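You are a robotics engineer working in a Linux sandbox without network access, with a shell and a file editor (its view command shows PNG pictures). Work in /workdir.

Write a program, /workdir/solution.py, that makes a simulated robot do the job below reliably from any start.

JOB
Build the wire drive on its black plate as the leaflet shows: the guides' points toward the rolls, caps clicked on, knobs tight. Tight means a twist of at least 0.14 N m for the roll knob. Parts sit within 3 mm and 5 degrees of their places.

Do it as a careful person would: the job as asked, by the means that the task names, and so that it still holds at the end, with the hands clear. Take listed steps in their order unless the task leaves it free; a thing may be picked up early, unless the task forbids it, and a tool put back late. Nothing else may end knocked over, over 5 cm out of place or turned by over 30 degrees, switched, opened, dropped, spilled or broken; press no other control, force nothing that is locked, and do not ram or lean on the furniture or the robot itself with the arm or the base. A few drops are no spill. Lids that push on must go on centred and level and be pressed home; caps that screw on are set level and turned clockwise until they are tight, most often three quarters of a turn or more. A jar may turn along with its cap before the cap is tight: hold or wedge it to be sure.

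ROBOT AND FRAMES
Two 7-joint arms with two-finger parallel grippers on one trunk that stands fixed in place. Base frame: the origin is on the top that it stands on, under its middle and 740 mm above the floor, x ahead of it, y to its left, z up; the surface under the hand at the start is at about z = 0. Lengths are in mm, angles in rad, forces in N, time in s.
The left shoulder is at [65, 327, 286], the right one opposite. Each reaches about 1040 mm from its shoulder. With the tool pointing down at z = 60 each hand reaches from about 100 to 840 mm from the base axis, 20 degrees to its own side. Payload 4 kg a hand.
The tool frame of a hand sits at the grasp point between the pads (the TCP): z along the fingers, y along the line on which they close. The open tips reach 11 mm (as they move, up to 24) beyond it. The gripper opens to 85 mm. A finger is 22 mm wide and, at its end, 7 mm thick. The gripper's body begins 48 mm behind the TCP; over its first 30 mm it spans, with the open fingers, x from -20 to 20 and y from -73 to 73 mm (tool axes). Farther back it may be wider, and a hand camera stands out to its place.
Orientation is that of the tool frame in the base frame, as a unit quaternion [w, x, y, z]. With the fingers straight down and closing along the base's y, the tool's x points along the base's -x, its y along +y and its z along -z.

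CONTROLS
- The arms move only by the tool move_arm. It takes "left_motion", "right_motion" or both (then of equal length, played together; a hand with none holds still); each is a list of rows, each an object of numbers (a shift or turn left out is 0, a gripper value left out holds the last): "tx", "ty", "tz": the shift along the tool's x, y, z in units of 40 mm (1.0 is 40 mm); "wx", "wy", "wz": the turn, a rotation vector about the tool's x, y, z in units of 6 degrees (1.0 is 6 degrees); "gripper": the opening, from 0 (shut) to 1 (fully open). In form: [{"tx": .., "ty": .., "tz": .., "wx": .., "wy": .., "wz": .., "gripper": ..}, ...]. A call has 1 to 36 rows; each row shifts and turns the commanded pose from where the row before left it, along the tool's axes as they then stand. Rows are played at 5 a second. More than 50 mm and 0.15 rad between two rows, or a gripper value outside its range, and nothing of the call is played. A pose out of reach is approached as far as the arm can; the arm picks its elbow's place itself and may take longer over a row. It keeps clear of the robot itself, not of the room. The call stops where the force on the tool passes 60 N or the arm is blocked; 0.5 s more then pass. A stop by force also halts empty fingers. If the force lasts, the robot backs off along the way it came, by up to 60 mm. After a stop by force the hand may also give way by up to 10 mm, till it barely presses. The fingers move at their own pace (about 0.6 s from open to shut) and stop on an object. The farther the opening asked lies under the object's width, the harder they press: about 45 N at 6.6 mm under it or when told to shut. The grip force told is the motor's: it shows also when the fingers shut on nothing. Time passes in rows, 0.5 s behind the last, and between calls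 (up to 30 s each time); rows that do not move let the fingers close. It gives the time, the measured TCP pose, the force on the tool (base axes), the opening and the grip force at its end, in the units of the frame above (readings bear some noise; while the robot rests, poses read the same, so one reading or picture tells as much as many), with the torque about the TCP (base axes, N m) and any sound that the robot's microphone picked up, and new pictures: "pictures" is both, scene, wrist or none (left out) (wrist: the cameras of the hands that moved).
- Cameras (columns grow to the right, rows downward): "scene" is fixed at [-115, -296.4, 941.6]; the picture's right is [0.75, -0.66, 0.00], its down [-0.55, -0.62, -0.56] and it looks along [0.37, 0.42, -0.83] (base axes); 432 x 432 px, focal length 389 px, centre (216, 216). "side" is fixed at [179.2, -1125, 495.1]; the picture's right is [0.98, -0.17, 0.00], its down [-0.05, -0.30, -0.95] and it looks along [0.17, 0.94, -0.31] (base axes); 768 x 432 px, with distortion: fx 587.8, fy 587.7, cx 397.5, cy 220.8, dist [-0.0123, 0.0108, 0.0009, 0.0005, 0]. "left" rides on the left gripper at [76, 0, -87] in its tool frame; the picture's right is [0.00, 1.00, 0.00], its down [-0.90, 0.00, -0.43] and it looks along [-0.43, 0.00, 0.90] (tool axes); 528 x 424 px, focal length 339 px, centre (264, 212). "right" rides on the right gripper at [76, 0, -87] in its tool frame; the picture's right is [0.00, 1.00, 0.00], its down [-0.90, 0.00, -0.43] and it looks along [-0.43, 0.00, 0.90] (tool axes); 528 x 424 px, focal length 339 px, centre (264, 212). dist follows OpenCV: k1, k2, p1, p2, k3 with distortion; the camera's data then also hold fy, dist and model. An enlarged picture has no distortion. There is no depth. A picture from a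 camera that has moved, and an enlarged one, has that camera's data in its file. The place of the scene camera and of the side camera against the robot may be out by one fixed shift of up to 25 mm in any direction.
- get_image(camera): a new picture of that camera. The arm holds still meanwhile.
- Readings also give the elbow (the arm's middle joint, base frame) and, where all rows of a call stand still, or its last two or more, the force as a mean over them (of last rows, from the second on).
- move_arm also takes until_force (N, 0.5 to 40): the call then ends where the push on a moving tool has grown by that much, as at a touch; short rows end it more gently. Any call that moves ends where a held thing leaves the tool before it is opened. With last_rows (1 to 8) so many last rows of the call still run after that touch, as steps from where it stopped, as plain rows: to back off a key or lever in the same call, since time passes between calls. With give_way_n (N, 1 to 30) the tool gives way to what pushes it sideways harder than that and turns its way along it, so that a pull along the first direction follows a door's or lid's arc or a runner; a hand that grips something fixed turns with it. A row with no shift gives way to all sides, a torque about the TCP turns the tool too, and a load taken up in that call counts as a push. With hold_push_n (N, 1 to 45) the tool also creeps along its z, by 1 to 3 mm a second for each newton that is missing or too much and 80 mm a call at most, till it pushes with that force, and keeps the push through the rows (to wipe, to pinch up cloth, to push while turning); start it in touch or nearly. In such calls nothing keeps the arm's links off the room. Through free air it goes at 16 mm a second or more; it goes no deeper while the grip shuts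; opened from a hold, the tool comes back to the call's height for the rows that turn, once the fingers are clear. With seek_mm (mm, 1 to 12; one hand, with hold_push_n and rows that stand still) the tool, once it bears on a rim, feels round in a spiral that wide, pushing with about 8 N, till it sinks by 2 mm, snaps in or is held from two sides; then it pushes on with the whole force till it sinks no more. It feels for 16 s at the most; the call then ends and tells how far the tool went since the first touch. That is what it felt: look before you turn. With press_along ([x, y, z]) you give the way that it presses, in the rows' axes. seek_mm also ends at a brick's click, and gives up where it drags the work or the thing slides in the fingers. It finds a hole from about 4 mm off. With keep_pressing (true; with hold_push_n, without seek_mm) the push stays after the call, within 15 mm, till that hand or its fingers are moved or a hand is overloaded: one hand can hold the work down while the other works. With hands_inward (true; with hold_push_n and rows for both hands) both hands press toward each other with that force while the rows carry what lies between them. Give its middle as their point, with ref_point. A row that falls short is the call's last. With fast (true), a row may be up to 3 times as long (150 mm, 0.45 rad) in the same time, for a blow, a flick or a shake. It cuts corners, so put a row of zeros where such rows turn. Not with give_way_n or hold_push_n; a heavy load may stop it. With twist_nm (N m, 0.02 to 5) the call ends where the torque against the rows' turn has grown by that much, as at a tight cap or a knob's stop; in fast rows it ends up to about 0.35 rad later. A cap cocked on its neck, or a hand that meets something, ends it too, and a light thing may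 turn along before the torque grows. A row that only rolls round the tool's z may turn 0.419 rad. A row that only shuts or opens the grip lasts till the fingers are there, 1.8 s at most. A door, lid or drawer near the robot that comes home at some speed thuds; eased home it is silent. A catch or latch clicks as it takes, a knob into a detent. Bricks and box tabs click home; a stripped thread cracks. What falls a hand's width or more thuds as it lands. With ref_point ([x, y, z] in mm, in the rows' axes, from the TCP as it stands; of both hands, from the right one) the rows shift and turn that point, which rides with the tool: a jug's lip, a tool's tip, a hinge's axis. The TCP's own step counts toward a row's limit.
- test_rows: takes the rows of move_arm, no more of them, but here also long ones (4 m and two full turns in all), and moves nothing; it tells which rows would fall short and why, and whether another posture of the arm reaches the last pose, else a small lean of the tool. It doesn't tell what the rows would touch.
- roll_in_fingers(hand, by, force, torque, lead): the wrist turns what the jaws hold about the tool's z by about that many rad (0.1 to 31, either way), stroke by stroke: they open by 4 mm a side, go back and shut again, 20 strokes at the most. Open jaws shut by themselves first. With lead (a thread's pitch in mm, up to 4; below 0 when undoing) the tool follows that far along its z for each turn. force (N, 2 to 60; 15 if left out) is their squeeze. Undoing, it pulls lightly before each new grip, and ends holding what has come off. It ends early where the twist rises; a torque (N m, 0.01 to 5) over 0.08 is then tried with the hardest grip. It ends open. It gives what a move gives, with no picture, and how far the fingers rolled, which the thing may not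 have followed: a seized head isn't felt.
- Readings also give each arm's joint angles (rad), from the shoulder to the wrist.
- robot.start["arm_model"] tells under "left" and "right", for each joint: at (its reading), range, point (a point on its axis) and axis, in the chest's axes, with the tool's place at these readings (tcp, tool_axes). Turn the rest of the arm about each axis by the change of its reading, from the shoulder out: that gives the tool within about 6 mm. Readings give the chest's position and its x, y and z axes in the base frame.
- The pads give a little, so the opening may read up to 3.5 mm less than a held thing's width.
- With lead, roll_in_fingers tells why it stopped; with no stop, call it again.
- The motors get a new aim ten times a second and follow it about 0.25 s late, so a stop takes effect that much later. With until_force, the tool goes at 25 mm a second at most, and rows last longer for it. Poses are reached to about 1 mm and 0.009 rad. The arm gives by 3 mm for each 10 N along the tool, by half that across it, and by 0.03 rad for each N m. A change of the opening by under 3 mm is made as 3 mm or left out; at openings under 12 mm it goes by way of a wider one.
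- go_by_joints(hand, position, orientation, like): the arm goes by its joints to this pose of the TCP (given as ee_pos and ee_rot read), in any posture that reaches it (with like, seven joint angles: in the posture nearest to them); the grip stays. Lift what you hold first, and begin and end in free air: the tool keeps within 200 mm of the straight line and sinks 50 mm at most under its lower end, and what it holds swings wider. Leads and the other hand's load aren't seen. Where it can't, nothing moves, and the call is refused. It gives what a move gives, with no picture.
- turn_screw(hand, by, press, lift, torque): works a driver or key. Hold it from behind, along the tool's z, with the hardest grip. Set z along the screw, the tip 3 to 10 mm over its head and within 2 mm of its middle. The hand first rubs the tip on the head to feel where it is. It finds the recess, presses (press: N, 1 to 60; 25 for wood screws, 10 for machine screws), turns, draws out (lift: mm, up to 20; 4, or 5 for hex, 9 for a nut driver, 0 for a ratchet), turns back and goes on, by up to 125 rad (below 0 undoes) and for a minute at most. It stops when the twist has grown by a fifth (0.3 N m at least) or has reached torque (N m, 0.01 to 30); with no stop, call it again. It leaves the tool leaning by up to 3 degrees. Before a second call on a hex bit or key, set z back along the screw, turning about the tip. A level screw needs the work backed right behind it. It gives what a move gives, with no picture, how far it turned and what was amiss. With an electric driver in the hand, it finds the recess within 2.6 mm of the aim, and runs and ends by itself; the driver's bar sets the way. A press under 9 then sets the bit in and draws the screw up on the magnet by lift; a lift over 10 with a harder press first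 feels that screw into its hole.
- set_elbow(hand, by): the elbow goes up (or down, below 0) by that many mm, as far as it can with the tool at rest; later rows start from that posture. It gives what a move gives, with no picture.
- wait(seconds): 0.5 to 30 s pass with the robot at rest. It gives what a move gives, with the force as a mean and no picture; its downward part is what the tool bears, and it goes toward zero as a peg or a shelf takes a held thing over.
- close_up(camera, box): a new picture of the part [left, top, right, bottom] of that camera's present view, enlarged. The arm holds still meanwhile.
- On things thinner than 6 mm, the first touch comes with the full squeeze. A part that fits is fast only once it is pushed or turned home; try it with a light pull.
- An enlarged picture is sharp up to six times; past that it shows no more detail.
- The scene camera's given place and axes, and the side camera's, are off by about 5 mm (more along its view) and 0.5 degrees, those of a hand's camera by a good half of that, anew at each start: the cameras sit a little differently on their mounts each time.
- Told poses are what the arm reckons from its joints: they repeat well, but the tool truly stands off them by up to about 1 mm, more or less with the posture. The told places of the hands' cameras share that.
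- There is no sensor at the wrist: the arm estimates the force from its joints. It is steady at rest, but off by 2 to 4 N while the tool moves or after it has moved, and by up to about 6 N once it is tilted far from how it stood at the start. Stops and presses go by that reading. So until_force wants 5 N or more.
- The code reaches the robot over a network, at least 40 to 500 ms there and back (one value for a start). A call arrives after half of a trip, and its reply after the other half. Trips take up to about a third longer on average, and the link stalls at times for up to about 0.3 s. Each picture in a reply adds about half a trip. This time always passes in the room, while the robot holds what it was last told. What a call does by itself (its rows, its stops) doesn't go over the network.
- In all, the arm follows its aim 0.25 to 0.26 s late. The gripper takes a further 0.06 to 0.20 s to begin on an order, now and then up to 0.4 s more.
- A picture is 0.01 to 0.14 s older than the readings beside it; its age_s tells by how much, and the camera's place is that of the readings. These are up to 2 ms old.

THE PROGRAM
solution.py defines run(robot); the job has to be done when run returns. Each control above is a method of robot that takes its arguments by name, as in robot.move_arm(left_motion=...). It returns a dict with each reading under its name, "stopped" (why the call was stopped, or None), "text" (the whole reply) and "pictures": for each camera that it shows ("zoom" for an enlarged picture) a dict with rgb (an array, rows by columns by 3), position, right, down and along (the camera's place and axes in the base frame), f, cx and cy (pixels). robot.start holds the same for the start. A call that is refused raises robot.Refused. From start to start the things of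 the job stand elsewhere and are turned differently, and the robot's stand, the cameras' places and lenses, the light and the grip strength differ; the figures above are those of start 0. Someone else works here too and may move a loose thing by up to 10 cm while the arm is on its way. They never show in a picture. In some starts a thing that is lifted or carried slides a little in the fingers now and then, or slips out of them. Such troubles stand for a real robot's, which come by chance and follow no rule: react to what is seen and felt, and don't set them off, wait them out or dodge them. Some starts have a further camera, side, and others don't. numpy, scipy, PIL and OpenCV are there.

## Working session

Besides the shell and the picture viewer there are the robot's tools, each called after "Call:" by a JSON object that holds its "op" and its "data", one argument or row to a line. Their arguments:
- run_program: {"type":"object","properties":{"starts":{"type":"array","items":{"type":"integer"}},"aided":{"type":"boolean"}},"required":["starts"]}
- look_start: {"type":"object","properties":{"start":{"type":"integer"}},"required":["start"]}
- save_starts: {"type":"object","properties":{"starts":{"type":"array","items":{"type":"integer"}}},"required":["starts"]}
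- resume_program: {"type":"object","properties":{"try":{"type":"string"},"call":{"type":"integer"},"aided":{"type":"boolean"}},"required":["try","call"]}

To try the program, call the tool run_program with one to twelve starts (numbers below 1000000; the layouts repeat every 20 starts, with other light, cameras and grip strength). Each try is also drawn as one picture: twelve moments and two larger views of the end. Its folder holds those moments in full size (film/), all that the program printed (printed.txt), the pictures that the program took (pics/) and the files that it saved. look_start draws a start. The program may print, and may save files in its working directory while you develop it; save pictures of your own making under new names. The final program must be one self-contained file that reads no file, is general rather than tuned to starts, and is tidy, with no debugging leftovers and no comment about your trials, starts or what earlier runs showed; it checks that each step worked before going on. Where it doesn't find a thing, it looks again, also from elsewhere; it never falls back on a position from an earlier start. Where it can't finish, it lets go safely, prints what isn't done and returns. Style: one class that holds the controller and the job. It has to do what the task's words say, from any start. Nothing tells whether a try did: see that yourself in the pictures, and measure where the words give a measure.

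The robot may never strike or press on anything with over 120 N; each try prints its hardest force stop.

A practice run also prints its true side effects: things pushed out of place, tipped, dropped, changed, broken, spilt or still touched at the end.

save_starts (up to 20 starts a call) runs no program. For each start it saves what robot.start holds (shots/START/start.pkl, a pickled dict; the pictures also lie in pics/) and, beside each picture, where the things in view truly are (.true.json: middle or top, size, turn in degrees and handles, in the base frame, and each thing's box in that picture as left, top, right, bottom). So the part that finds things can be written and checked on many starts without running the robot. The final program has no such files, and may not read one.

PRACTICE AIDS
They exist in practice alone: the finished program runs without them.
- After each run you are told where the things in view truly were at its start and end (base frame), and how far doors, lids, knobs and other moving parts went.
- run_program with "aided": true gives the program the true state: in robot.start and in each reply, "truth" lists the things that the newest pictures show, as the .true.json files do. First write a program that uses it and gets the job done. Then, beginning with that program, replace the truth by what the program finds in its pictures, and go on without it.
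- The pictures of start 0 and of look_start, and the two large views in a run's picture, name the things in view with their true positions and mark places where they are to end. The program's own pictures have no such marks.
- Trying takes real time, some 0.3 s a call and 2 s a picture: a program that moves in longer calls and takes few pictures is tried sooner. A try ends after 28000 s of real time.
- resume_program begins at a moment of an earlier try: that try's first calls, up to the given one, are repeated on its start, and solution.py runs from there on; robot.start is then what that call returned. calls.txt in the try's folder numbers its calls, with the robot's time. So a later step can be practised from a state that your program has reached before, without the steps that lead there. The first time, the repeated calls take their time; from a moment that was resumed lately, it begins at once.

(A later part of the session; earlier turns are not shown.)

```bash
cd /workdir; ls runs/013_start1; for s in 1 2 3 4; do echo == $s; grep -n "!!\|seek_mm\|= False\|REFUSED\|heard\|PUT_DOWN\|fingers rolled.*{\|roll [rl] 0" runs/013_start$s/log.txt | cut -c1-250; done
```

```text
calls.txt
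film
film.png
log.txt
pics
printed.txt
rec.pkl
solution.py
== 1
189: 102  178.5       !! the roll gear slipped out of the fingers
190: 102  178.5     !! the roll gear slipped out of the fingers
308: 155  278.2     !! the hand can't get to the roll gear
335: 166  293.1   PUT_DOWN
437: 211  363.1       > move r 4 {'hold_push_n': 12, 'seek_mm': 4} [413.9 25.6 85.4] F [0.2 -0.9 0.9] w 39.5 j 0.8 0.7 0.1 1.6 -0.1 0.8 -0.2 {'stopped': 'stopped in row 4 (right hand): it sank and bears again, or is held fro', 'the right tool went si
533: 252  428.1       > move r 4 {'hold_push_n': 12, 'seek_mm': 4} [373.8 25.2 84.9] F [0.1 0.3 0.8] w 39.2 j 1.0 0.6 0.2 1.7 -0.1 0.7 -0.5 {'stopped': 'stopped in row 4 (right hand): it sank and bears again, or is held fro', 'the right tool went sin
585: 276  477.4       > move l 4 {'hold_push_n': 12, 'seek_mm': 4} [373.0 -44.9 85.3] F [3.3 -0.1 0.5] w 40.0 j 1.1 0.7 0.4 1.7 -0.3 0.8 -0.1 {'stopped': 'stopped in row 4 (left hand): it sank and bears again, or is held from', 'the left tool went si
619: 293  513.1   PUT_DOWN
781: 367  642.0       = False
820: 383  669.0       > move r 8 {'hold_push_n': 25} [414.4 26.1 102.3] F [-6.5 -5.1 23.8] w 26.9 j 0.9 0.7 0.1 1.6 -0.1 0.9 -1.8 {'heard': 'snap'}
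870: 406  714.6       > move l 8 {'hold_push_n': 25} [414.6 -45.0 101.0] F [-5.7 5.9 24.1] w 26.9 j 1.0 0.7 0.3 1.6 -0.3 0.9 1.5 {'heard': 'snap'}
917: 426  742.5       > move l 8 {'hold_push_n': 25} [341.9 -10.7 101.2] F [-2.8 4.9 25.3] w 26.9 j 1.1 0.6 0.3 1.8 -0.3 0.8 1.5 {'heard': 'snap'}
969: 447  831.1       > roll l 0 {'by': 25, 'force': 15, 'torque': 0.22, 'lead': 1.0} [373.5 25.0 118.9] F [0.7 -0.2 -0.3] w 37.5 j 0.1 0.9 -1.1 1.8 0.9 1.1 3.0 {'fingers rolled': 14.486, 'strokes': 6}
971: 448  902.9       > roll l 0 {'by': 25, 'force': 15, 'torque': 0.22, 'lead': 1.0} [373.6 25.0 117.1] F [0.1 0.0 -1.3] w 37.5 j 0.1 0.9 -1.1 1.8 0.9 1.1 3.0 {'fingers rolled': 15.708, 'strokes': 6}
973: 449  953.9       > roll l 0 {'by': 25, 'force': 15, 'torque': 0.22, 'lead': 1.0} [373.5 25.4 116.4] F [0.4 0.9 -1.5] w 37.2 j 0.5 0.6 -0.4 1.8 0.3 0.8 0.4 {'stopped': 'the twist at the wrist rose to the torque asked for', 'fingers rolled': 6.964
1024: 469 1045.5       > roll l 0 {'by': 25, 'force': 15, 'torque': 0.22, 'lead': 1.0} [373.6 -44.6 118.4] F [1.5 -1.7 -1.3] w 37.2 j 0.3 0.9 -1.1 1.6 0.9 1.2 3.0 {'fingers rolled': 17.104, 'strokes': 6}
1026: 470 1117.0       > roll l 0 {'by': 25, 'force': 15, 'torque': 0.22, 'lead': 1.0} [373.9 -44.8 116.0] F [2.5 -1.8 -0.5] w 36.1 j 0.3 0.9 -1.1 1.6 0.9 1.2 3.0 {'fingers rolled': 15.708, 'strokes': 6}
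1028: 471 1154.9       > roll l 0 {'by': 25, 'force': 15, 'torque': 0.22, 'lead': 1.0} [375.0 -43.4 115.4] F [1.4 0.6 -0.1] w 36.1 j 0.5 0.7 -0.5 1.6 0.4 0.9 1.0 {'stopped': 'the twist at the wrist rose to the torque asked for', 'fingers rolled': 4.5
== 2
401: 193  294.2       > move r 4 {'hold_push_n': 12, 'seek_mm': 4} [414.1 -145.8 85.2] F [0.7 -0.3 0.3] w 40.0 j 0.4 0.5 -0.1 2.0 0.0 0.6 -1.3 {'stopped': 'stopped in row 4 (right hand): it sank and bears again, or is held fro', 'the right tool went 
694: 321  482.4       > move r 8 {'hold_push_n': 25} [414.3 -74.2 96.6] F [-3.9 -4.1 25.5] w 26.6 j 0.8 0.6 0.2 1.8 -0.2 0.7 -1.5 {'heard': 'snap'}
744: 344  523.7       > move l 8 {'hold_push_n': 25} [414.2 -146.0 96.9] F [-7.6 5.8 24.5] w 26.3 j 1.1 0.9 0.3 1.2 -0.3 1.1 1.3 {'heard': 'snap'}
773: 357  539.8   PUT_DOWN
825: 381  568.6       > move l 8 {'hold_push_n': 25} [341.8 -110.5 96.4] F [-2.6 4.5 21.1] w 26.6 j 1.2 0.7 0.3 1.5 -0.2 0.9 1.3 {'heard': 'snap'}
877: 402  652.8       > roll l 0 {'by': 25, 'force': 15, 'torque': 0.22, 'lead': 1.0} [373.4 -74.5 119.2] F [-0.7 -0.4 -1.2] w 37.7 j 0.4 0.9 -1.0 1.5 0.8 1.2 2.8 {'fingers rolled': 14.835, 'strokes': 6}
879: 403  724.1       > roll l 0 {'by': 25, 'force': 15, 'torque': 0.22, 'lead': 1.0} [373.2 -74.6 117.1] F [-2.1 -0.3 -0.7] w 37.7 j 0.4 0.9 -1.0 1.5 0.8 1.2 2.8 {'fingers rolled': 15.708, 'strokes': 6}
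881: 404  774.0       > roll l 0 {'by': 25, 'force': 15, 'torque': 0.22, 'lead': 1.0} [373.4 -74.8 116.5] F [0.2 -1.6 -0.6] w 37.7 j 0.8 0.7 -0.2 1.5 0.2 0.9 0.1 {'stopped': 'the twist at the wrist rose to the torque asked for', 'fingers rolled': 6.9
932: 424  859.1       > roll l 0 {'by': 25, 'force': 15, 'torque': 0.22, 'lead': 1.0} [373.2 -144.1 118.2] F [-1.2 -1.8 -0.5] w 37.7 j 0.6 1.0 -0.9 1.3 0.8 1.2 2.9 {'fingers rolled': 15.882, 'strokes': 6}
934: 425  930.4       > roll l 0 {'by': 25, 'force': 15, 'torque': 0.22, 'lead': 1.0} [373.7 -144.6 115.3] F [-1.6 -0.8 1.5] w 37.7 j 0.5 1.0 -0.9 1.3 0.8 1.2 2.9 {'fingers rolled': 15.708, 'strokes': 6}
936: 426  969.8       > roll l 0 {'by': 25, 'force': 15, 'torque': 0.22, 'lead': 1.0} [373.6 -144.3 114.3] F [-1.3 -0.4 0.3] w 37.7 j 0.6 0.9 -0.7 1.3 0.5 1.1 1.7 {'stopped': 'the twist at the wrist rose to the torque asked for', 'fingers rolled': 5.
== 3
89:  63  121.7   PUT_DOWN
387: 190  311.3       > move r 4 {'hold_push_n': 12, 'seek_mm': 4} [363.6 124.5 84.8] F [-2.9 -0.6 -1.3] w 39.3 j 1.0 0.8 0.1 1.4 -0.1 0.9 -1.7 {'stopped': 'stopped in row 4 (right hand): it sank and bears again, or is held fro', 'the right tool went
486: 234  386.1       > move l 4 {'hold_push_n': 12, 'seek_mm': 4} [322.8 125.3 84.7] F [1.0 -1.0 2.9] w 39.6 j 0.9 0.4 0.3 2.2 -0.2 0.5 2.2 {'stopped': 'stopped in row 4 (left hand): it sank and bears again, or is held from', 'the left tool went sin
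535: 255  419.9       > move l 4 {'hold_push_n': 12, 'seek_mm': 4} [322.3 55.3 83.8] F [-1.2 0.4 1.5] w 39.3 j 1.3 0.6 0.8 2.1 -0.6 0.7 0.3 {'stopped': 'stopped in row 4 (left hand): it sank and bears again, or is held from', 'the left tool went sinc
736: 345  588.2       > move r 8 {'hold_push_n': 25} [364.1 125.8 98.6] F [-6.7 -7.7 24.5] w 26.9 j 0.9 0.8 -0.1 1.4 0.1 1.0 -2.1 {'heard': 'snap'}
783: 365  612.4       > move r 8 {'hold_push_n': 25} [364.2 55.5 96.5] F [-5.5 -6.2 25.6] w 26.9 j 0.8 0.7 -0.1 1.6 0.1 0.8 -2.0 {'heard': 'snap'}
829: 384  636.1       > move r 3 {'until_force': 8} [292.0 89.9 101.3] F [-1.8 -1.5 -0.1] w 26.4 j 1.0 0.6 -0.2 1.7 0.1 0.8 -2.0 {'stopped': 'stopped in row 3 (right hand): the force on the tool changed by as muc', 'heard': 'snap'}
882: 406  728.8       > roll r 0 {'by': 25, 'force': 15, 'torque': 0.22, 'lead': 1.0} [323.6 125.0 120.1] F [0.1 -1.7 1.2] w 37.6 j 1.4 0.7 0.6 1.5 -0.5 1.0 -3.0 {'fingers rolled': 14.137, 'strokes': 6}
884: 407  800.0       > roll r 0 {'by': 25, 'force': 15, 'torque': 0.22, 'lead': 1.0} [323.4 125.0 118.8] F [-0.2 0.1 0.0] w 37.6 j 1.4 0.7 0.6 1.5 -0.5 1.0 -3.0 {'fingers rolled': 15.708, 'strokes': 6}
886: 408  850.9       > roll r 0 {'by': 25, 'force': 15, 'torque': 0.22, 'lead': 1.0} [323.1 124.8 117.5] F [-0.4 1.7 -0.1] w 37.6 j 1.0 0.7 -0.0 1.5 0.0 0.9 -0.8 {'stopped': 'the twist at the wrist rose to the torque asked for', 'fingers rolled': 7.
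940: 431  951.4       > roll l 0 {'by': 25, 'force': 15, 'torque': 0.22, 'lead': 1.0} [323.4 54.6 120.0] F [2.1 -1.0 1.3] w 37.6 j 0.0 0.8 -1.2 2.0 0.9 1.1 3.0 {'fingers rolled': 14.661, 'strokes': 6}
942: 432 1023.1       > roll l 0 {'by': 25, 'force': 15, 'torque': 0.22, 'lead': 1.0} [323.9 55.3 117.8] F [0.8 -0.7 -0.1] w 37.6 j 0.0 0.9 -1.3 2.0 0.9 1.1 3.0 {'fingers rolled': 15.708, 'strokes': 6}
944: 433 1073.4       > roll l 0 {'by': 25, 'force': 15, 'torque': 0.22, 'lead': 1.0} [323.5 55.7 116.8] F [1.7 -1.2 -1.0] w 37.6 j 0.4 0.5 -0.5 2.0 0.3 0.7 0.5 {'stopped': 'the twist at the wrist rose to the torque asked for', 'fingers rolled': 6.96
== 4
85:  62  121.3       = False
86:  62  121.3     !! the fingers missed the drive gear
301: 155  280.6     !! the hand can't get to the roll gear
331: 169  299.0   PUT_DOWN
693: 326  552.3     !! the fingers missed the outlet guide
```

```bash
cd /workdir; L=runs/013_start1/log.txt; sed -n 172,215p $L | cut -c1-200; echo ...; sed -n 296,362p $L | cut -c1-220
```

```text
  96  166.8       fit_edges middle guide [475.5  147.84   0.01 114.25   0.     0.  ] d [-0.11 -0.13  0.01  0.25  0.    0.  ] share 0.51
  96  166.8       fit_edges knob [466.45 144.26   0.     0.     0.     0.  ] d [-0.76 -0.11  0.    0.    0.    0.  ] share 0.40
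  96  166.8       = True
  96  166.8     GRIP <roll gear [467.8 144.3]> P(467.8,144.3,36.2,y-165.0,l0.0) 21.80
  96  166.8       TRAVEL P(467.8,144.3,106.2,y-165.0,l0.0)
  97  169.5         > move r 3  [468.0 144.8 106.8] F [-0.2 0.8 0.1] w 32.8 j 0.9 0.9 0.0 1.0 -0.0 1.2 -0.6 
  98  171.1       > move r 4  [467.8 143.4 66.3] F [1.7 0.9 -0.4] w 32.8 j 0.9 1.0 0.0 1.1 -0.0 1.1 -0.6 
  99  173.4       > move r 3 {'until_force': 12} [468.2 144.4 35.4] F [0.0 -0.4 0.2] w 32.8 j 0.9 1.0 0.0 1.1 -0.0 1.0 -0.6 
 100  174.6       > move r 1  [468.3 144.5 35.7] F [0.0 -0.4 0.4] w 22.1 j 0.9 1.0 0.0 1.1 -0.0 1.0 -0.6 
 100  174.6       FORGET <roll gear [467.8 144.3]>
 101  175.9       > move r 4  [467.5 144.1 106.9] F [-0.3 0.5 0.3] w 0.0 j 0.9 0.9 0.0 1.1 -0.0 1.2 -0.6 {'stopped': 'stopped in row 4 (right hand): the held thing left the tool; the comma'}
 101  175.9       = True
 101  175.9     = H(roll gear,[-0.54 -0.   35.7 ],l-0.0,t165.0,w22.1)
 101  175.9   FIT front right gear
 101  175.9     LINE_UP front right gear
 101  175.9       TRAVEL P(374.2,-44.5,143.7,y-195.2,l-0.0)
 102  178.5         > move r 9  [374.2 -44.7 143.5] F [-1.2 0.1 0.0] w 0.0 j 0.8 0.5 0.1 1.8 -0.1 0.8 -0.9 
 102  178.5       !! the roll gear slipped out of the fingers
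 102  178.5     !! the roll gear slipped out of the fingers
 102  178.5   RECOVER
 102  178.5     LOOK_ROUND
 102  178.5       TRAVEL P(349.2,-29.0,229.2,y-210.0,l25.0)
 103  180.7         > move r 7  [349.7 -29.0 229.4] F [-0.2 0.4 -0.8] w 0.0 j 1.4 0.4 0.4 1.8 0.4 1.0 -1.8 
 104  180.7       > get_image
 104  180.7   PICK roll gear right P(467.7,147.8,36.2,y-210.0,l0.0) 21.80 <roll gear [467.7 147.8]>
 105  182.9     > move r 1  [349.7 -29.0 229.2] F [-0.2 0.5 -0.8] w 31.9 j 1.4 0.4 0.4 1.8 0.4 1.0 -1.8 
 105  182.9     TRAVEL P(467.7,147.8,106.2,y-210.0,l0.0)
 106  185.7       > move r 10  [467.9 147.9 107.3] F [-0.7 -0.2 0.3] w 31.9 j 0.9 0.9 0.1 1.0 -0.1 1.2 -1.3 
 106  185.7     INSPECT <roll gear [467.7 147.8]>
 107  185.7       > get_image
 108  185.7       > close_up
 108  185.7       fit_edges roll gear [465.72 146.05  -0.01   0.     0.     0.  ] d [-0.01 -0.18 -0.01  0.    0.    0.  ] share 0.79
 108  185.7       fit_edges middle guide [472.39 140.97  -0.01  55.34   0.     0.  ] d [ 0.06  0.15 -0.01  1.34  0.    0.  ] share 0.40
 108  185.7       fit_edges knob [472.25 139.76   0.     0.     0.     0.  ] d [-0.08 -0.46  0.    0.    0.    0.  ] share 0.43
 108  185.7       = True
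 108  185.7     GRIP <roll gear [465.7 146. ]> P(465.7,146.0,36.2,y-210.0,l0.0) 21.80
 108  185.7       TRAVEL P(465.7,146.0,106.2,y-210.0,l0.0)
 109  188.5         > move r 3  [465.9 146.2 106.2] F [-0.1 -0.1 0.9] w 31.9 j 0.9 0.9 0.1 1.1 -0.1 1.2 -1.3 
 110  189.9       > move r 3  [464.6 145.7 65.6] F [1.2 -0.7 0.9] w 31.9 j 0.9 1.0 0.1 1.1 -0.1 1.1 -1.3 
 111  192.2       > move r 3 {'until_force': 12} [465.9 146.1 36.9] F [0.4 0.7 1.1] w 31.9 j 0.9 1.0 0.1 1.1 -0.1 1.0 -1.3 
 112  193.4       > move r 1  [465.8 146.0 36.9] F [0.1 0.3 1.3] w 22.1 j 0.9 1.0 0.1 1.1 -0.1 1.0 -1.3 
 112  193.4       FORGET <roll gear [465.7 146. ]>
 113  194.9       > move r 4  [466.4 146.1 106.1] F [0.4 0.4 -0.4] w 22.1 j 0.9 0.9 0.1 1.1 -0.1 1.2 -1.3 
 113  194.9       = True
...
 147  254.2 INSTALL back right gear
 147  254.2   PICK roll gear right P(156.1,288.9,38.6,y-75.0,l22.0) 21.80 <roll gear [155. 293.]>
 148  257.6     > move l 8  [415.1 23.8 345.1] F [1.4 0.9 -0.7] w 30.0 j 0.7 0.4 -0.0 1.3 0.0 1.5 1.9 
 149  262.7     > go_b l 0  [249.8 540.4 344.7] F [2.1 -0.5 0.4] w 30.0 j -0.9 -0.1 -0.1 1.8 -0.0 1.4 0.8 
 150  264.1     > move r 1  [250.1 -539.8 345.2] F [0.7 0.1 0.5] w 33.3 j -0.9 -0.1 -0.1 1.8 -0.0 1.4 0.8 
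 150  264.1     TRAVEL P(156.1,288.9,108.6,y-75.0,l22.0)
 151  271.1       > go_b r 0  [155.8 288.9 345.3] F [1.5 -1.5 -0.5] w 33.3 j 1.5 0.5 0.3 1.1 -0.3 1.2 0.6 
 152  273.1       > move r 9  [155.6 289.1 154.7] F [0.9 -1.6 0.2] w 33.3 j 1.4 0.7 0.2 1.5 -0.5 0.7 0.8 {'right hand out of reach, approached as far as the arm can': 'row 6 (row 6: the arm would meet the other arm; shor
 153  275.3       > move r 7  [154.8 288.7 345.1] F [1.4 -1.8 1.7] w 33.3 j 1.5 0.5 0.2 1.1 -0.3 1.2 0.6 
 154  276.2       > go_b r 0  [156.1 288.9 344.7] F [0.8 -1.9 1.5] w 33.3 j 1.5 0.5 0.2 1.1 -0.3 1.2 0.6 
 155  278.2       > move r 9  [155.8 289.3 155.5] F [1.9 -1.9 0.5] w 33.3 j 1.4 0.7 0.1 1.5 -0.4 0.7 0.8 {'right hand out of reach, approached as far as the arm can': 'row 6 (row 6: the arm would meet the other arm; shor
 155  278.2     FORGET <roll gear [155. 293.]>
 155  278.2     !! the hand can't get to the roll gear
 155  278.2   RECOVER
 155  278.2     LOOK_ROUND
 155  278.2       TRAVEL P(154.7,259.8,229.2,y-90.0,l25.0)
 156  280.0         > move r 5  [154.6 259.9 229.2] F [1.0 -1.7 0.2] w 33.3 j 1.6 0.5 0.3 1.6 -0.4 0.7 0.5 
 157  280.0       > get_image
 157  280.0   PICK roll gear right P(155.9,286.9,38.6,y-75.0,l22.0) 21.80 <roll gear [154.8 291. ]>
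 158  281.6     > move r 1  [154.5 259.9 228.9] F [0.9 -1.7 0.3] w 33.3 j 1.6 0.5 0.3 1.6 -0.4 0.7 0.5 
 158  281.6     TRAVEL P(155.9,286.9,108.6,y-75.0,l22.0)
 159  283.5       > move r 6  [155.9 286.2 108.5] F [0.9 -1.2 0.2] w 33.3 j 1.4 0.7 0.1 1.6 -0.5 0.6 0.9 
 159  283.5     INSPECT <roll gear [154.8 291. ]>
 160  283.5       > get_image
 161  283.5       > close_up
 161  283.5       fit_edges roll gear [156.58 290.25  -0.04   0.     0.     0.  ] d [-0.11  0.29 -0.04  0.    0.    0.  ] share 0.97
 161  283.5       fit_edges middle guide [157.93 295.08   0.    29.97   0.     0.  ] d [ 0.05  0.32  0.   -0.03  0.    0.  ] share 0.56
 161  283.5       fit_edges knob [156.94 284.89   0.01   0.     0.     0.  ] d [ 0.25 -0.27  0.01  0.    0.    0.  ] share 0.42
 161  283.5       = True
 161  283.5     GRIP <roll gear [156.6 290.3]> P(157.7,286.2,38.6,y-75.0,l22.0) 21.80
 161  283.5       TRAVEL P(157.7,286.2,108.6,y-75.0,l22.0)
 162  286.3         > move r 3  [157.7 286.8 108.8] F [0.2 -0.9 0.3] w 33.3 j 1.4 0.7 0.1 1.5 -0.5 0.6 0.9 
 163  287.8       > move r 4  [157.9 286.0 68.5] F [1.3 -1.0 1.5] w 33.3 j 1.4 0.8 0.1 1.6 -0.5 0.5 0.9 
 164  290.2       > move r 3 {'until_force': 12} [157.2 285.3 37.8] F [0.6 -1.0 1.2] w 33.3 j 1.3 0.8 0.0 1.6 -0.5 0.4 1.0 
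 165  291.6       > move r 1  [157.3 285.5 38.2] F [0.7 -0.9 1.5] w 21.6 j 1.3 0.8 0.0 1.6 -0.5 0.4 1.0 
 165  291.6       FORGET <roll gear [156.6 290.3]>
 166  293.1       > move r 4  [157.7 286.9 108.2] F [1.2 0.5 -0.5] w 21.6 j 1.4 0.7 0.1 1.5 -0.5 0.6 0.9 
 166  293.1       = True
 166  293.1     = H(roll gear,[-9.92  0.   37.2 ],l22.1,t75.0,w21.6)
 166  293.1   PUT_DOWN
 166  293.1     TRAVEL P(162.4,235.9,108.2,y-60.0,l22.1)
 167  294.9       > move r 5  [162.5 236.0 109.3] F [0.4 -0.3 -1.2] w 21.6 j 1.2 0.7 -0.0 1.7 -0.5 0.6 1.2 
 168  294.9     > get_image
 168  294.9     MEASURE_HOLD view
 169  294.9       > close_up
 169  294.9       fit_edges roll gear [ 10.08   0.11 -37.21  75.     0.   -22.06] d [ 0.16  0.11 -0.01  0.    0.    0.01] share 0.79
 169  294.9       fit_edges roll gear [ 16.3    0.13 -41.2   83.     0.   -28.74] d [ 0.1   0.13  1.12  0.    0.   -1.68] share 0.87
 169  294.9       = H(roll gear,[-10.08   0.11  37.21],l22.1,t75.0,w21.6)
 169  294.9     TRAVEL P(162.2,235.9,108.3,y-60.0,l22.1)
 170  297.5       > move r 3  [161.4 234.9 108.0] F [-0.4 -0.5 -0.3] w 21.6 j 1.2 0.7 -0.0 1.7 -0.5 0.6 1.2 
 171  299.0     > move r 4  [162.6 236.4 51.5] F [2.0 -0.9 -1.1] w 21.6 j 1.2 0.8 -0.1 1.7 -0.5 0.5 1.3 
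 172  300.8     > move r 3 {'until_force': 6} [162.3 236.3 38.1] F [1.5 -1.2 1.6] w 21.6 j 1.1 0.8 -0.1 1.7 -0.5 0.4 1.3 {'stopped': 'stopped in row 3 (right hand): the force on the tool changed by as muc'}
 173  302.4     > move r 1  [162.3 236.3 38.1] F [1.7 -0.8 1.1] w 30.0 j 1.1 0.8 -0.1 1.7 -0.5 0.4 1.3 
 174  304.0     > move r 4  [161.6 235.5 108.9] F [1.2 -1.6 0.2] w 30.0 j 1.2 0.7 -0.1 1.7 -0.4 0.6 1.2 
 174  304.0   PICK roll gear right P(160.0,240.0,36.2,y-105.0,l0.0) 21.80 <roll gear [160. 240.]>
 175  305.5     > move r 1  [161.6 235.4 108.6] F [1.2 -1.5 0.2] w 32.8 j 1.2 0.7 -0.1 1.7 -0.4 0.6 1.2 
 175  305.5     TRAVEL P(160.0,240.0,106.2,y-105.0,l0.0)
 176  308.1       > move r 9  [160.8 240.2 105.7] F [0.8 -0.9 0.9] w 32.8 j 1.6 0.8 0.4 1.3 -0.4 1.1 0.2 
 176  308.1     INSPECT <roll gear [160. 240.]>
 177  308.1       > get_image
 178  308.1       > close_up
 178  308.1       fit_edges roll gear [159.48 241.2   -0.06   0.     0.     0.  ] d [ 0.23  0.08 -0.06  0.    0.    0.  ] share 0.89
 178  308.1       fit_edges middle guide [159.52 245.83  -0.01  54.42   0.     0.  ] d [ 0.27 -0.09 -0.01  0.42  0.    0.  ] share 0.45
 178  308.1       fit_edges knob [165.31 246.85  -0.03   0.     0.     0.  ] d [ 0.06 -0.26 -0.03  0.    0.    0.  ] share 0.47
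 178  308.1       = True
 178  308.1     GRIP <roll gear [159.5 241.2]> P(159.5,241.2,36.2,y-105.0,l0.0) 21.80
 178  308.1       TRAVEL P(159.5,241.2,106.2,y-105.0,l0.0)
```

```bash
cd /workdir; L=runs/013_start4/log.txt; sed -n 66,100p $L | cut -c1-200; echo ...; sed -n 292,312p $L | cut -c1-220; echo ...; sed -n 672,712p $L | cut -c1-220
```

```text
  51  101.5 INSTALL drive gear
  51  101.5   PICK drive gear right P(311.1,277.2,36.2,y-225.0,l0.0) 21.80 <drive gear [311.1 277.2]>
  52  105.5     > move r 1  [396.7 28.0 209.5] F [1.3 -2.0 0.7] w 31.5 j 1.3 0.6 0.9 1.5 -0.5 1.2 -1.2 
  52  105.5     TRAVEL P(311.1,277.2,106.2,y-225.0,l0.0)
  53  107.5       > set_ r 0 {'by': 200} [396.6 27.5 210.2] F [2.4 0.4 -1.1] w 31.5 j 1.1 0.5 0.4 1.5 -0.2 1.2 -1.4 {'right hand out of reach, approached as far as the arm can': 'row 1'}
  54  110.5       > move r 11  [310.3 277.2 105.7] F [1.3 -0.9 -0.9] w 31.5 j 1.3 1.0 0.3 0.9 -0.3 1.3 -1.8 
  54  110.5     INSPECT <drive gear [311.1 277.2]>
  55  110.5       > get_image
  56  110.5       > close_up
  56  110.5       fit_edges drive gear [311.53 277.04  -0.05  10.95   0.     0.  ] d [-0.29 -0.18 -0.05 -1.05  0.    0.  ] share 1.00
  56  110.5       = True
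  56  110.5     GRIP <drive gear [311.5 277. ]> P(311.5,277.0,36.2,y-225.0,l0.0) 21.80
  56  110.5       TRAVEL P(311.5,277.0,106.2,y-225.0,l0.0)
  57  113.1         > move r 3  [312.0 277.1 107.0] F [0.9 0.4 -1.7] w 31.5 j 1.3 1.0 0.3 0.9 -0.3 1.3 -1.8 
  58  114.7       > move r 4  [311.1 276.5 65.5] F [2.0 1.1 -0.1] w 31.5 j 1.3 1.1 0.3 0.9 -0.3 1.2 -1.8 
  59  117.0       > move r 3 {'until_force': 12} [311.8 277.3 36.5] F [0.5 -1.0 3.2] w 31.5 j 1.3 1.1 0.3 0.9 -0.3 1.2 -1.8 
  60  118.4       > move r 1  [311.8 277.3 36.8] F [0.4 -1.3 1.5] w 0.0 j 1.3 1.1 0.3 0.9 -0.3 1.1 -1.8 
  61  119.8       > move r 1  [311.7 277.2 36.6] F [0.4 -1.3 1.6] w 31.9 j 1.3 1.1 0.3 0.9 -0.3 1.1 -1.8 
  62  121.3       > move r 4  [311.8 277.6 106.9] F [1.2 -1.5 -1.0] w 31.9 j 1.3 1.0 0.3 0.9 -0.3 1.3 -1.8 
  62  121.3       = False
  62  121.3     !! the fingers missed the drive gear
  62  121.3   RECOVER
  62  121.3     LOOK_ROUND
  62  121.3       TRAVEL P(282.5,279.0,229.0,y-180.0,l25.0)
  63  123.9         > move r 9  [282.0 278.5 229.1] F [0.6 -0.5 -1.7] w 31.9 j 1.6 0.8 0.4 1.0 0.1 1.3 -1.3 
  64  123.9       > get_image
  64  123.9       FORGET <drive gear [311.5 277. ]>
  64  123.9   PICK drive gear right P(379.5,215.0,36.2,y-180.0,l0.0) 21.80 <drive gear [379.5 215. ]>
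  65  125.8     > move r 1  [282.1 278.5 228.9] F [0.7 -0.5 -1.7] w 31.9 j 1.6 0.8 0.4 1.0 0.1 1.3 -1.3 
  65  125.8     TRAVEL P(379.5,215.0,106.2,y-180.0,l0.0)
  66  128.3       > move r 9  [380.7 215.4 105.3] F [-1.2 -0.5 -1.0] w 31.9 j 1.1 0.9 0.2 1.0 -0.1 1.2 -0.9 
  66  128.3     INSPECT <drive gear [379.5 215. ]>
  67  128.3       > get_image
  68  128.3       > close_up
  68  128.3       fit_edges drive gear [380.32 213.91  -0.1   14.43   0.     0.  ] d [ 0.47 -0.14 -0.1   2.43  0.    0.  ] share 1.00
...
 149  267.7     > go_b l 0  [249.8 540.2 345.4] F [0.1 0.3 0.4] w 28.8 j -0.9 -0.1 -0.0 1.8 -0.0 1.4 0.8 
 150  268.6     > move r 1  [250.1 -539.7 345.5] F [0.8 2.9 -1.6] w 30.4 j -0.8 -0.1 0.0 1.8 0.0 1.4 0.8 
 150  268.6     TRAVEL P(154.3,295.1,108.5,y-90.0,l30.0)
 151  275.7       > go_b r 0  [154.2 295.8 344.7] F [2.5 -1.7 -0.5] w 30.4 j 1.6 0.4 0.3 1.3 -0.3 0.9 0.4 
 152  276.9       > move r 9  [154.6 295.1 301.9] F [1.1 -1.7 1.5] w 30.4 j 1.6 0.4 0.3 1.4 -0.4 0.8 0.4 {'right hand out of reach, approached as far as the arm can': 'row 2 (row 2: the arm would meet the other arm; shor
 153  278.4       > move r 4  [154.1 294.5 345.1] F [1.7 2.0 -2.0] w 30.4 j 1.6 0.4 0.3 1.3 -0.3 0.9 0.4 
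 154  279.4       > go_b r 0  [154.2 294.5 344.9] F [1.6 1.9 -2.0] w 30.4 j 1.6 0.4 0.3 1.3 -0.3 0.9 0.4 
 155  280.6       > move r 9  [154.1 295.1 301.5] F [0.5 -0.3 1.4] w 30.4 j 1.6 0.4 0.3 1.4 -0.4 0.8 0.5 {'right hand out of reach, approached as far as the arm can': 'row 2 (row 2: the arm would meet the other arm; shor
 155  280.6     FORGET <roll gear [154.3 302.6]>
 155  280.6     !! the hand can't get to the roll gear
 155  280.6   RECOVER
 155  280.6     LOOK_ROUND
 155  280.6       TRAVEL P(152.7,265.8,229.0,y-90.0,l25.0)
 156  281.6         > move r 4  [154.3 295.3 300.3] F [0.3 0.1 1.9] w 30.4 j 1.6 0.5 0.3 1.4 -0.4 0.8 0.5 {'right hand out of reach, approached as far as the arm can': 'row 1 (row 1: the arm would meet the other arm; sho
 157  283.1         > move r 4  [154.5 294.4 345.0] F [-0.1 -0.3 2.1] w 30.4 j 1.6 0.4 0.3 1.3 -0.3 0.9 0.4 
 158  284.6         > go_b r 0  [152.8 265.6 345.2] F [1.4 1.4 -0.5] w 30.4 j 1.6 0.4 0.3 1.3 -0.3 1.0 0.4 
 159  286.5         > move r 6  [153.3 265.8 228.7] F [0.4 1.6 -1.3] w 30.4 j 1.5 0.5 0.3 1.6 -0.4 0.7 0.5 
 160  286.5       > get_image
 160  286.5   PICK roll gear right P(154.8,295.0,38.5,y-90.0,l30.0) 21.80 <roll gear [154.8 302.5]>
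 161  288.1     > move r 1  [153.3 265.9 228.7] F [0.3 1.5 -1.3] w 30.4 j 1.5 0.5 0.3 1.6 -0.4 0.7 0.5 
 161  288.1     TRAVEL P(154.8,295.0,108.5,y-90.0,l30.0)
...
 316  539.4       > move l 3 {'until_force': 8} [394.1 -8.9 101.3] F [2.0 0.9 1.5] w 12.0 j 0.4 0.7 -0.6 1.7 0.5 0.9 0.3 
 317  541.8       > move l 8 {'hold_push_n': 12} [394.2 -9.0 101.1] F [0.2 2.5 10.9] w 12.0 j 0.4 0.7 -0.6 1.7 0.5 0.9 0.3 
 317  541.8       = True
 318  543.4     > move l 1  [394.0 -9.1 101.1] F [1.4 -0.5 -0.1] w 19.9 j 0.4 0.7 -0.6 1.7 0.5 0.9 0.3 
 319  545.0     > move l 4  [394.2 -9.9 158.0] F [0.1 -0.9 -1.3] w 19.9 j 0.4 0.6 -0.7 1.6 0.5 1.0 0.4 
 319  545.0     CONFIRM middle guide
 320  545.0       > get_image
 321  545.0       > close_up
 321  545.0       fit_edges middle guide [394.55  -9.72  50.18 -89.95   0.     0.  ] d [-1.18 -0.26  0.18  0.24  0.    0.  ] share 1.00
 321  545.0       = True
 321  545.0 INSTALL outlet guide
 321  545.0   PICK outlet guide left P(465.9,32.6,52.7,y165.0,l12.0) 16 <outlet guide [467.   32.4]>
 322  547.3     > move l 1  [394.1 -9.8 157.8] F [0.1 -0.8 -1.3] w 26.0 j 0.4 0.6 -0.7 1.6 0.5 1.0 0.4 
 322  547.3     TRAVEL P(465.9,32.6,122.7,y165.0,l12.0)
 323  548.9       > set_ l 0 {'by': 200} [393.5 -10.2 157.8] F [0.0 -0.3 -1.3] w 26.0 j 0.5 0.6 -0.4 1.6 0.3 1.0 0.6 {'left hand out of reach, approached as far as the arm can': 'row 1'}
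 324  552.3       > move l 13  [466.7 33.5 122.9] F [1.5 -0.2 -0.2] w 26.0 j 0.7 0.5 0.0 1.8 0.1 0.6 -0.5 
 324  552.3     INSPECT <outlet guide [467.   32.4]>
 325  552.3       > get_image
 326  552.3       > close_up
 326  552.3       fit_edges outlet guide [466.47  32.34   0.02  96.52   0.     0.  ] d [ 0.45 -0.34  0.02  0.52  0.    0.  ] share 0.90
 326  552.3       = True
 326  552.3     !! the fingers missed the outlet guide
 326  552.3   RECOVER
 326  552.3     LOOK_ROUND
 326  552.3       TRAVEL P(441.5,49.2,229.1,y150.0,l25.0)
 327  555.6         > move l 6  [441.8 48.8 228.7] F [1.5 -1.4 -1.1] w 26.0 j 0.6 0.2 -0.0 2.0 0.2 0.5 -0.3 
 328  555.6       > get_image
 328  555.6   SEARCH outlet guide
 329  558.1     > move l 5  [441.7 49.3 345.0] F [1.5 -3.1 -0.8] w 26.0 j 0.6 0.1 -0.1 1.7 0.1 0.9 -0.2 
 330  563.1     > go_b l 0  [271.6 451.1 348.9] F [1.8 -1.7 -0.1] w 26.0 j -1.0 -0.4 0.0 2.1 -0.4 1.2 1.1 
 331  564.8     > move l 2  [271.8 451.1 348.9] F [1.8 -1.8 -0.1] w 85.3 j -1.0 -0.4 0.0 2.1 -0.4 1.2 1.1 
 332  564.8     > get_image
 333  567.9     > go_b l 0  [500.8 401.2 349.0] F [1.8 -1.1 0.4] w 85.3 j -0.7 0.2 -0.3 1.6 -0.4 1.2 1.3 
 334  569.1     > move l 2  [500.9 401.1 349.2] F [1.8 -0.9 0.4] w 85.3 j -0.7 0.2 -0.3 1.6 -0.4 1.2 1.3 
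 335  569.1     > get_image
 336  572.9     > go_b l 0  [400.7 28.5 349.0] F [1.7 -1.5 -0.3] w 85.3 j 0.2 0.2 -0.3 1.6 -0.3 1.1 1.2 
 337  574.0     > move l 2  [401.0 28.9 349.0] F [1.8 -1.6 -0.4] w 85.3 j 0.2 0.2 -0.3 1.6 -0.3 1.1 1.2 
 338  574.0     > get_image
 339  576.8     > go_b l 0  [250.6 158.5 348.6] F [1.9 -0.9 -0.6] w 85.3 j 0.1 -0.3 -0.0 2.0 -0.5 1.3 1.5 
 340  578.0     > move l 2  [251.0 158.3 348.6] F [2.1 -0.9 -0.6] w 85.3 j 0.1 -0.3 -0.0 2.0 -0.5 1.3 1.5 
 341  578.0     > get_image
```

```bash
cd /workdir; for s in 1 2 3 4; do echo == $s; grep -A0 "= H(\|fit_edges.* -[0-9][0-9]\.[0-9]* .*share\|= False" runs/013_start$s/log.txt | awk '/^ *[0-9]+ +[0-9.]+     = H/{printf "\n%s %s", $1, substr($0,index($0,"H("))} /fit_edges/{printf " |%s", $NF} /^ *[0-9]+ +[0-9.]+       +  = H/{printf " -> %s", substr($0,index($0,"["))} /^ *[0-9]+ +[0-9.]+       = H/{printf " -> %s", substr($0,index($0,"["))}'; echo; done; ls runs/013_start4/pics | tr '\n' ' ' | tail -c 900
```

```text
== 1
 |0.81 |0.75
61 H(drive gear,[ 0.51 -0.   36.6 ],l-0.3,t288.3,w21.6) |0.98 |0.96 -> [ 0.55  0.27 36.58],l-0.3,t287.8,w21.6) |0.90 |0.90 |0.98 |0.44 |0.46
81 H(roll gear,[ 0.3  0.  36.4],l-0.1,t195.0,w21.6) |0.87 |0.87 -> [ 0.41  0.28 36.39],l-0.1,t195.0,w21.6) |0.92 |0.93
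101 H(roll gear,[-0.54 -0.   35.7 ],l-0.0,t165.0,w22.1)
113 H(roll gear,[-0.06 -0.   36.9 ],l-0.1,t210.0,w22.1) |0.78 |0.75 -> [-0.3   0.19 36.89],l-0.1,t210.0,w22.1) |0.84 |0.77
136 H(roll gear,[ 0.15  0.   35.9 ],l-0.1,t-75.0,w22.1) |0.83 |0.65 -> [-0.1  -0.07 35.87],l-0.1,t-75.0,w22.1) |0.87 |0.75
166 H(roll gear,[-9.92  0.   37.2 ],l22.1,t75.0,w21.6) |0.79 |0.87 -> [-10.08   0.11  37.21],l22.1,t75.0,w21.6)
183 H(roll gear,[-0.01  0.   35.9 ],l0.0,t105.0,w21.6) |0.81 |0.81 -> [-0.4   0.22 35.86],l0.0,t105.0,w21.6) |0.86 |0.80
204 H(plain roll,[-0.26 -0.   25.5 ],l-0.2,t150.0,w39.5) |0.97 |0.99 -> [-0.4   0.08 25.52],l-0.2,t150.0,w39.5) |0.91 |0.97
225 H(plain roll,[-0.15 -0.   25.  ],l0.1,t150.0,w39.5) |1.00 |0.96 -> [-0.33  0.14 25.  ],l0.1,t150.0,w39.5) |0.78 |0.98
245 H(grooved roll,[-0.83 -0.   25.4 ],l0.2,t150.0,w39.5) |0.99 |0.98 -> [-0.79  0.18 25.41],l0.2,t150.0,w39.5) |0.84 |0.86
269 H(grooved roll,[-0.42  0.   25.5 ],l0.2,t-75.0,w40.0) |0.98 |0.96 -> [-0.65 -0.13 25.47],l0.2,t-75.0,w40.0) |0.80 |0.87
293 H(inlet guide,[-15.77   0.    51.54],l21.9,t270.0,w17.9) |1.00 |1.00 -> [-15.84   0.24  51.51],l21.9,t270.0,w17.9)
310 H(inlet guide,[-0.72 -0.   51.8 ],l0.4,t270.0,w17.9) |1.00 |0.62 -> [-1.05  0.1  51.76],l0.3,t270.0,w17.9) |0.86 |1.00
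333 H(middle guide,[-0.38 -0.   50.6 ],l-0.1,t0.0,w12.0) |0.86 |0.63 -> [-0.38  0.1  50.58],l-0.2,t0.0,w12.0) |0.94 |0.94
356 H(outlet guide,[-0.17 -0.   51.2 ],l-0.1,t360.0,w16.0) |0.61 |0.83 -> [-11.75   0.84  60.15],l4.1,t360.0,w16.0) |0.87 |0.47
376 H(cap,[ 0.46  0.   27.4 ],l0.0,t270.0,w26.9) |0.98 |0.98 -> [ 0.44  0.16 27.49],l-0.0,t270.0,w26.9) |0.75 |0.99
399 H(cap,[ 0.03 -0.   27.1 ],l0.1,t-30.0,w26.9) |1.00 |0.98 -> [-0.75 -0.02 27.02],l0.1,t-30.0,w26.9) |0.98 |0.99
419 H(cap,[-0.85  0.   27.2 ],l0.1,t-60.0,w26.9) |0.98 |0.98 -> [-1.15  0.01 27.12],l0.1,t-60.0,w26.9) |0.80 |1.00
439 H(knob,[-0.   0.  41.3],l0.1,t-30.0,w24.9) |0.96 |0.97 -> [-0.51 -0.01 41.28],l0.1,t-30.0,w24.9) |0.81 |0.90
461 H(knob,[ 0.29 -0.   40.4 ],l0.1,t-180.0,w24.4) |0.96 |0.96 -> [ 0.01 -0.02 40.38],l0.1,t-180.0,w24.4) |0.79 |0.94
== 2
 |0.81 |0.80
60 H(drive gear,[-0.02  0.   36.3 ],l-0.3,t279.9,w21.5) |1.00 |0.99 -> [ 0.41  0.3  36.3 ],l-0.2,t280.1,w21.5) |0.98 |0.94 |0.96 |0.56 |0.49
80 H(roll gear,[ 0.66 -0.   36.6 ],l0.0,t195.0,w21.5) |0.87 |0.78 -> [ 0.66  0.31 36.6 ],l0.0,t195.0,w21.5) |0.89 |0.93
100 H(roll gear,[ 0.1  0.  36.6],l-0.2,t165.0,w21.5) |0.87 |0.80 -> [ 0.31  0.25 36.6 ],l-0.2,t165.0,w21.5) |0.74 |0.87
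123 H(roll gear,[-0.38  0.   36.3 ],l0.1,t-150.0,w21.5) |0.81 |0.87 -> [ 0.17 -0.02 36.3 ],l0.1,t-150.0,w21.5) |0.65 |0.73
143 H(roll gear,[-0.4 -0.  36.6],l0.0,t-150.0,w21.1) |0.81 |0.85 -> [-0.42  0.03 36.57],l0.1,t-150.0,w21.1) |0.74 |0.73
163 H(plain roll,[ 0.19  0.   25.6 ],l-0.3,t-150.0,w39.6) |0.98 |1.00 -> [-0.1   0.03 25.5 ],l-0.3,t-150.0,w39.6) |0.77 |0.99
186 H(plain roll,[-0.35 -0.   25.9 ],l0.1,t300.0,w40.0) |0.97 |1.00 -> [-0.84  0.23 25.86],l-0.0,t300.0,w40.0) |0.82 |0.99
210 H(grooved roll,[-0.06 -0.   26.  ],l-0.0,t-15.0,w39.2) |0.93 |0.94 -> [ 0.09 -0.12 26.04],l-0.0,t-15.0,w39.2) |0.81 |0.81
230 H(grooved roll,[-0.37 -0.   25.2 ],l0.2,t-60.0,w39.6) |0.96 |0.99 -> [ 0.03 -0.07 25.18],l0.2,t-60.0,w39.6) |0.83 |0.93
250 H(inlet guide,[-0.12 -0.   50.8 ],l-0.3,t90.0,w18.1) |0.22 |0.97 -> [-1.55  0.59 58.35],l-1.7,t90.0,w18.1) |0.76 |0.97
271 H(middle guide,[-0.13  0.   50.8 ],l-0.4,t-180.0,w11.8) |0.78 |0.73 -> [ 0.22  0.05 50.81],l-0.4,t-180.0,w11.8) |0.92 |0.99 |0.87
294 H(outlet guide,[ 0.  -0.  50.9],l0.1,t360.0,w15.9) |0.64 |0.75 -> [ 0.16  0.18 50.92],l0.1,t360.0,w15.9) |0.88
314 H(cap,[-0.08 -0.   27.4 ],l0.3,t210.0,w26.6) |1.00 |1.00 -> [-0.49  0.26 27.35],l0.3,t210.0,w26.6) |0.75 |1.00
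337 H(cap,[ 0.2  0.  27.2],l-0.1,t15.0,w26.6) |1.00 |1.00 -> [ 0.12  0.08 27.19],l-0.1,t15.0,w26.6) |0.91 |1.00
357 H(cap,[-7.36 -0.   29.07],l22.1,t-75.0,w26.6) |1.00 |0.99 -> [-7.33 -0.04 29.07],l22.1,t-75.0,w26.6)
374 H(cap,[ 0.33  0.   27.4 ],l0.1,t-60.0,w26.6) |0.98 |1.00 -> [-0.06  0.06 27.32],l0.1,t-60.0,w26.6) |0.84 |0.99 |0.42 |0.49 |0.95
394 H(knob,[-0.2  0.  40.5],l0.1,t-60.0,w24.8) |0.95 |0.93 -> [-0.51  0.04 40.49],l0.1,t-60.0,w24.8) |0.78 |0.91
416 H(knob,[ 0.11 -0.   40.5 ],l0.0,t-120.0,w24.8) |0.85 |0.84 -> [ 0.01  0.05 40.51],l0.0,t-120.0,w24.8) |0.89 |0.92
== 3
 |0.97 |0.91
63 H(drive gear,[-7.1   0.   37.03],l12.1,t2.0,w21.9) |0.96 |0.74 -> [-7.1  -0.41 36.98],l12.1,t2.1,w21.9)
80 H(drive gear,[-0.28 -0.   36.  ],l0.3,t-87.9,w21.9) |0.96 |0.98 -> [ 0.2  -0.37 36.  ],l0.4,t-87.8,w21.9) |0.99 |0.88
100 H(roll gear,[-0.34  0.   36.9 ],l0.1,t-90.0,w21.6) |0.87 |0.77 -> [-0.16 -0.32 36.91],l0.1,t-90.0,w21.6) |0.95 |0.76
120 H(roll gear,[ 0.35  0.   36.7 ],l0.3,t-105.0,w21.2) |0.80 |0.77 -> [ 0.37 -0.26 36.69],l0.3,t-105.0,w21.2) |0.83 |0.77
143 H(roll gear,[ 0.13  0.   36.3 ],l-0.1,t210.0,w21.9) |1.00 |0.83 -> [-0.27  0.36 36.26],l-0.1,t210.0,w21.9) |0.98 |0.74
163 H(roll gear,[-0.24  0.   36.7 ],l-0.2,t210.0,w21.9) |0.96 |0.82 -> [-0.46  0.34 36.68],l-0.2,t210.0,w21.9) |0.99 |0.85 |1.00
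183 H(plain roll,[ 0.25 -0.   25.7 ],l0.1,t225.0,w39.3) |0.99 |1.00 -> [ 0.28  0.26 25.71],l0.0,t225.0,w39.3) |0.96 |0.97
204 H(plain roll,[-0.31 -0.   25.9 ],l0.0,t225.0,w39.6) |0.99 |0.98 -> [-0.45  0.26 25.87],l-0.0,t225.0,w39.6) |0.97 |0.95 |0.95
227 H(grooved roll,[-0.61  0.   26.1 ],l0.2,t15.0,w39.6) |0.92 |0.89 -> [-0.55 -0.23 26.15],l0.3,t15.0,w39.6) |0.93 |0.93
248 H(grooved roll,[ 0.15 -0.   25.4 ],l0.0,t-30.0,w39.6) |0.98 |0.98 -> [ 0.33 -0.38 25.39],l-0.0,t-30.0,w39.6) |0.72 |0.94
272 H(inlet guide,[-0.64 -0.   51.5 ],l0.3,t540.0,w16.0) |0.73 |0.60 -> [-0.88  0.26 51.51],l0.3,t540.0,w16.0) |1.00 |0.97
295 H(middle guide,[ 0.49 -0.   50.4 ],l0.0,t0.0,w12.1) |0.78 |0.56 -> [ 0.6  -0.32 50.42],l0.0,t0.0,w12.1) |0.91 |0.99
315 H(outlet guide,[-0.05  0.   51.1 ],l-0.0,t180.0,w16.0) |0.97 |1.00 -> [-0.18 -0.07 51.13],l-0.0,t180.0,w16.0) |0.96
338 H(cap,[ 0.21  0.   27.4 ],l-0.2,t285.0,w26.9) |0.98 |1.00 -> [ 0.07  0.31 27.42],l-0.2,t285.0,w26.9) |0.88 |1.00 |1.00
358 H(cap,[-0.44  0.   27.  ],l0.2,t240.0,w26.9) |0.98 |1.00 -> [-0.47  0.31 27.  ],l0.2,t240.0,w26.9) |0.86 |0.99
378 H(cap,[-0.23 -0.   27.3 ],l-0.1,t240.0,w26.4) |1.00 |1.00 -> [-0.24  0.33 27.36],l-0.1,t240.0,w26.4) |0.98 |1.00
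398 H(knob,[ 0.3 -0.  41.4],l-0.2,t225.0,w24.5) |0.91 |0.84 -> [-0.17  0.39 41.39],l-0.2,t225.0,w24.5) |0.91 |0.91
423 H(knob,[ 0.4 -0.  41. ],l-0.1,t15.0,w24.5) |0.99 |0.96 -> [ 0.39 -0.34 41.06],l-0.0,t15.0,w24.5) |0.97 |0.94
== 4
 |0.93 |0.96
73 H(drive gear,[ 0.06 -0.   36.5 ],l-0.2,t194.4,w21.2) |0.99 |0.88 -> [ 0.63  0.54 36.49],l-0.2,t194.7,w21.2) |0.99 |0.89
93 H(roll gear,[ 0.13  0.   36.6 ],l-0.1,t195.0,w22.1) |0.89 |0.75 -> [ 0.62  0.5  36.62],l-0.1,t195.0,w22.1) |0.93 |0.93
113 H(roll gear,[ 0.6 -0.  35.3],l-0.1,t165.0,w22.1) |0.75 |0.82 -> [ 1.28  0.33 35.35],l-0.1,t165.0,w22.1) |0.87 |0.81
136 H(roll gear,[ 0.09 -0.   36.3 ],l0.0,t0.0,w21.2) |0.86 |0.81 -> [-0.15 -0.23 36.27],l-0.0,t0.0,w21.2) |0.98 |0.78
169 H(roll gear,[-10.83   0.    37.23],l21.6,t75.0,w22.1) |0.82 |0.84 -> [-10.4    0.31  37.28],l21.6,t75.0,w22.1)
186 H(roll gear,[-0.56  0.   36.4 ],l-0.0,t105.0,w21.6) |0.83 |0.80 -> [-1.22  0.32 36.35],l-0.0,t105.0,w21.6) |0.96 |0.87
206 H(plain roll,[-0.15  0.   25.5 ],l0.4,t150.0,w39.9) |0.94 |0.99 -> [-0.2   0.39 25.54],l0.3,t150.0,w39.9) |0.87 |0.96
226 H(plain roll,[ 0.07  0.   25.  ],l0.2,t150.0,w39.9) |0.94 |0.99 -> [ 0.67  0.43 25.07],l0.2,t150.0,w39.9) |0.97 |0.93
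246 H(grooved roll,[ 0.05  0.   24.8 ],l-0.4,t120.0,w39.7) |0.98 |0.97 -> [ 0.56  0.4  24.87],l-0.4,t120.0,w39.7) |0.70 |0.94
269 H(grooved roll,[-0.27  0.   25.9 ],l0.1,t15.0,w39.7) |0.90 |0.98 -> [-0.38  0.01 25.92],l0.1,t15.0,w39.7) |0.94 |0.92
289 H(inlet guide,[ 0.13  0.   50.5 ],l-0.1,t0.0,w16.0) |0.68 |0.83 -> [ 0.01 -0.18 50.49],l-0.1,t0.0,w16.0) |0.95 |0.82
310 H(middle guide,[ 0.78  0.   51.3 ],l-0.1,t-180.0,w12.0) |0.81 |0.72 -> [ 0.41 -0.11 51.28],l-0.1,t-180.0,w12.0) |0.98 |1.00
json 325_left.png 326_zoom.json 326_zoom.png 333_left.json 333_left.png 334_zoom.json 334_zoom.png 342_left.json 342_left.png 343_zoom.json 343_zoom.png 347_left.json 347_left.png 348_zoom.json 348_zoom.png 356_left.json 356_left.png 357_zoom.json 357_zoom.png 364_left.json 364_left.png 365_zoom.json 365_zoom.png 369_left.json 369_left.png 370_zoom.json 370_zoom.png 372_left.json 372_left.png 377_left.json 377_left.png 380_left.json 380_left.png 383_left.json 383_left.png 386_left.json 386_left.png 390_right.json 390_right.png 393_right.json 393_right.png 397_right.json 397_right.png 400_right.json 400_right.png 404_left.json 404_left.png 407_left.json 407_left.png 411_left.json 411_left.png 414_left.json 414_left.png 417_left.json 417_left.png 421_right.json 421_right.png 425_right.json 425_right.png 428_right.json 428_right.png 431_right.json 431_right.png 434_right.json 434_right.png 
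```

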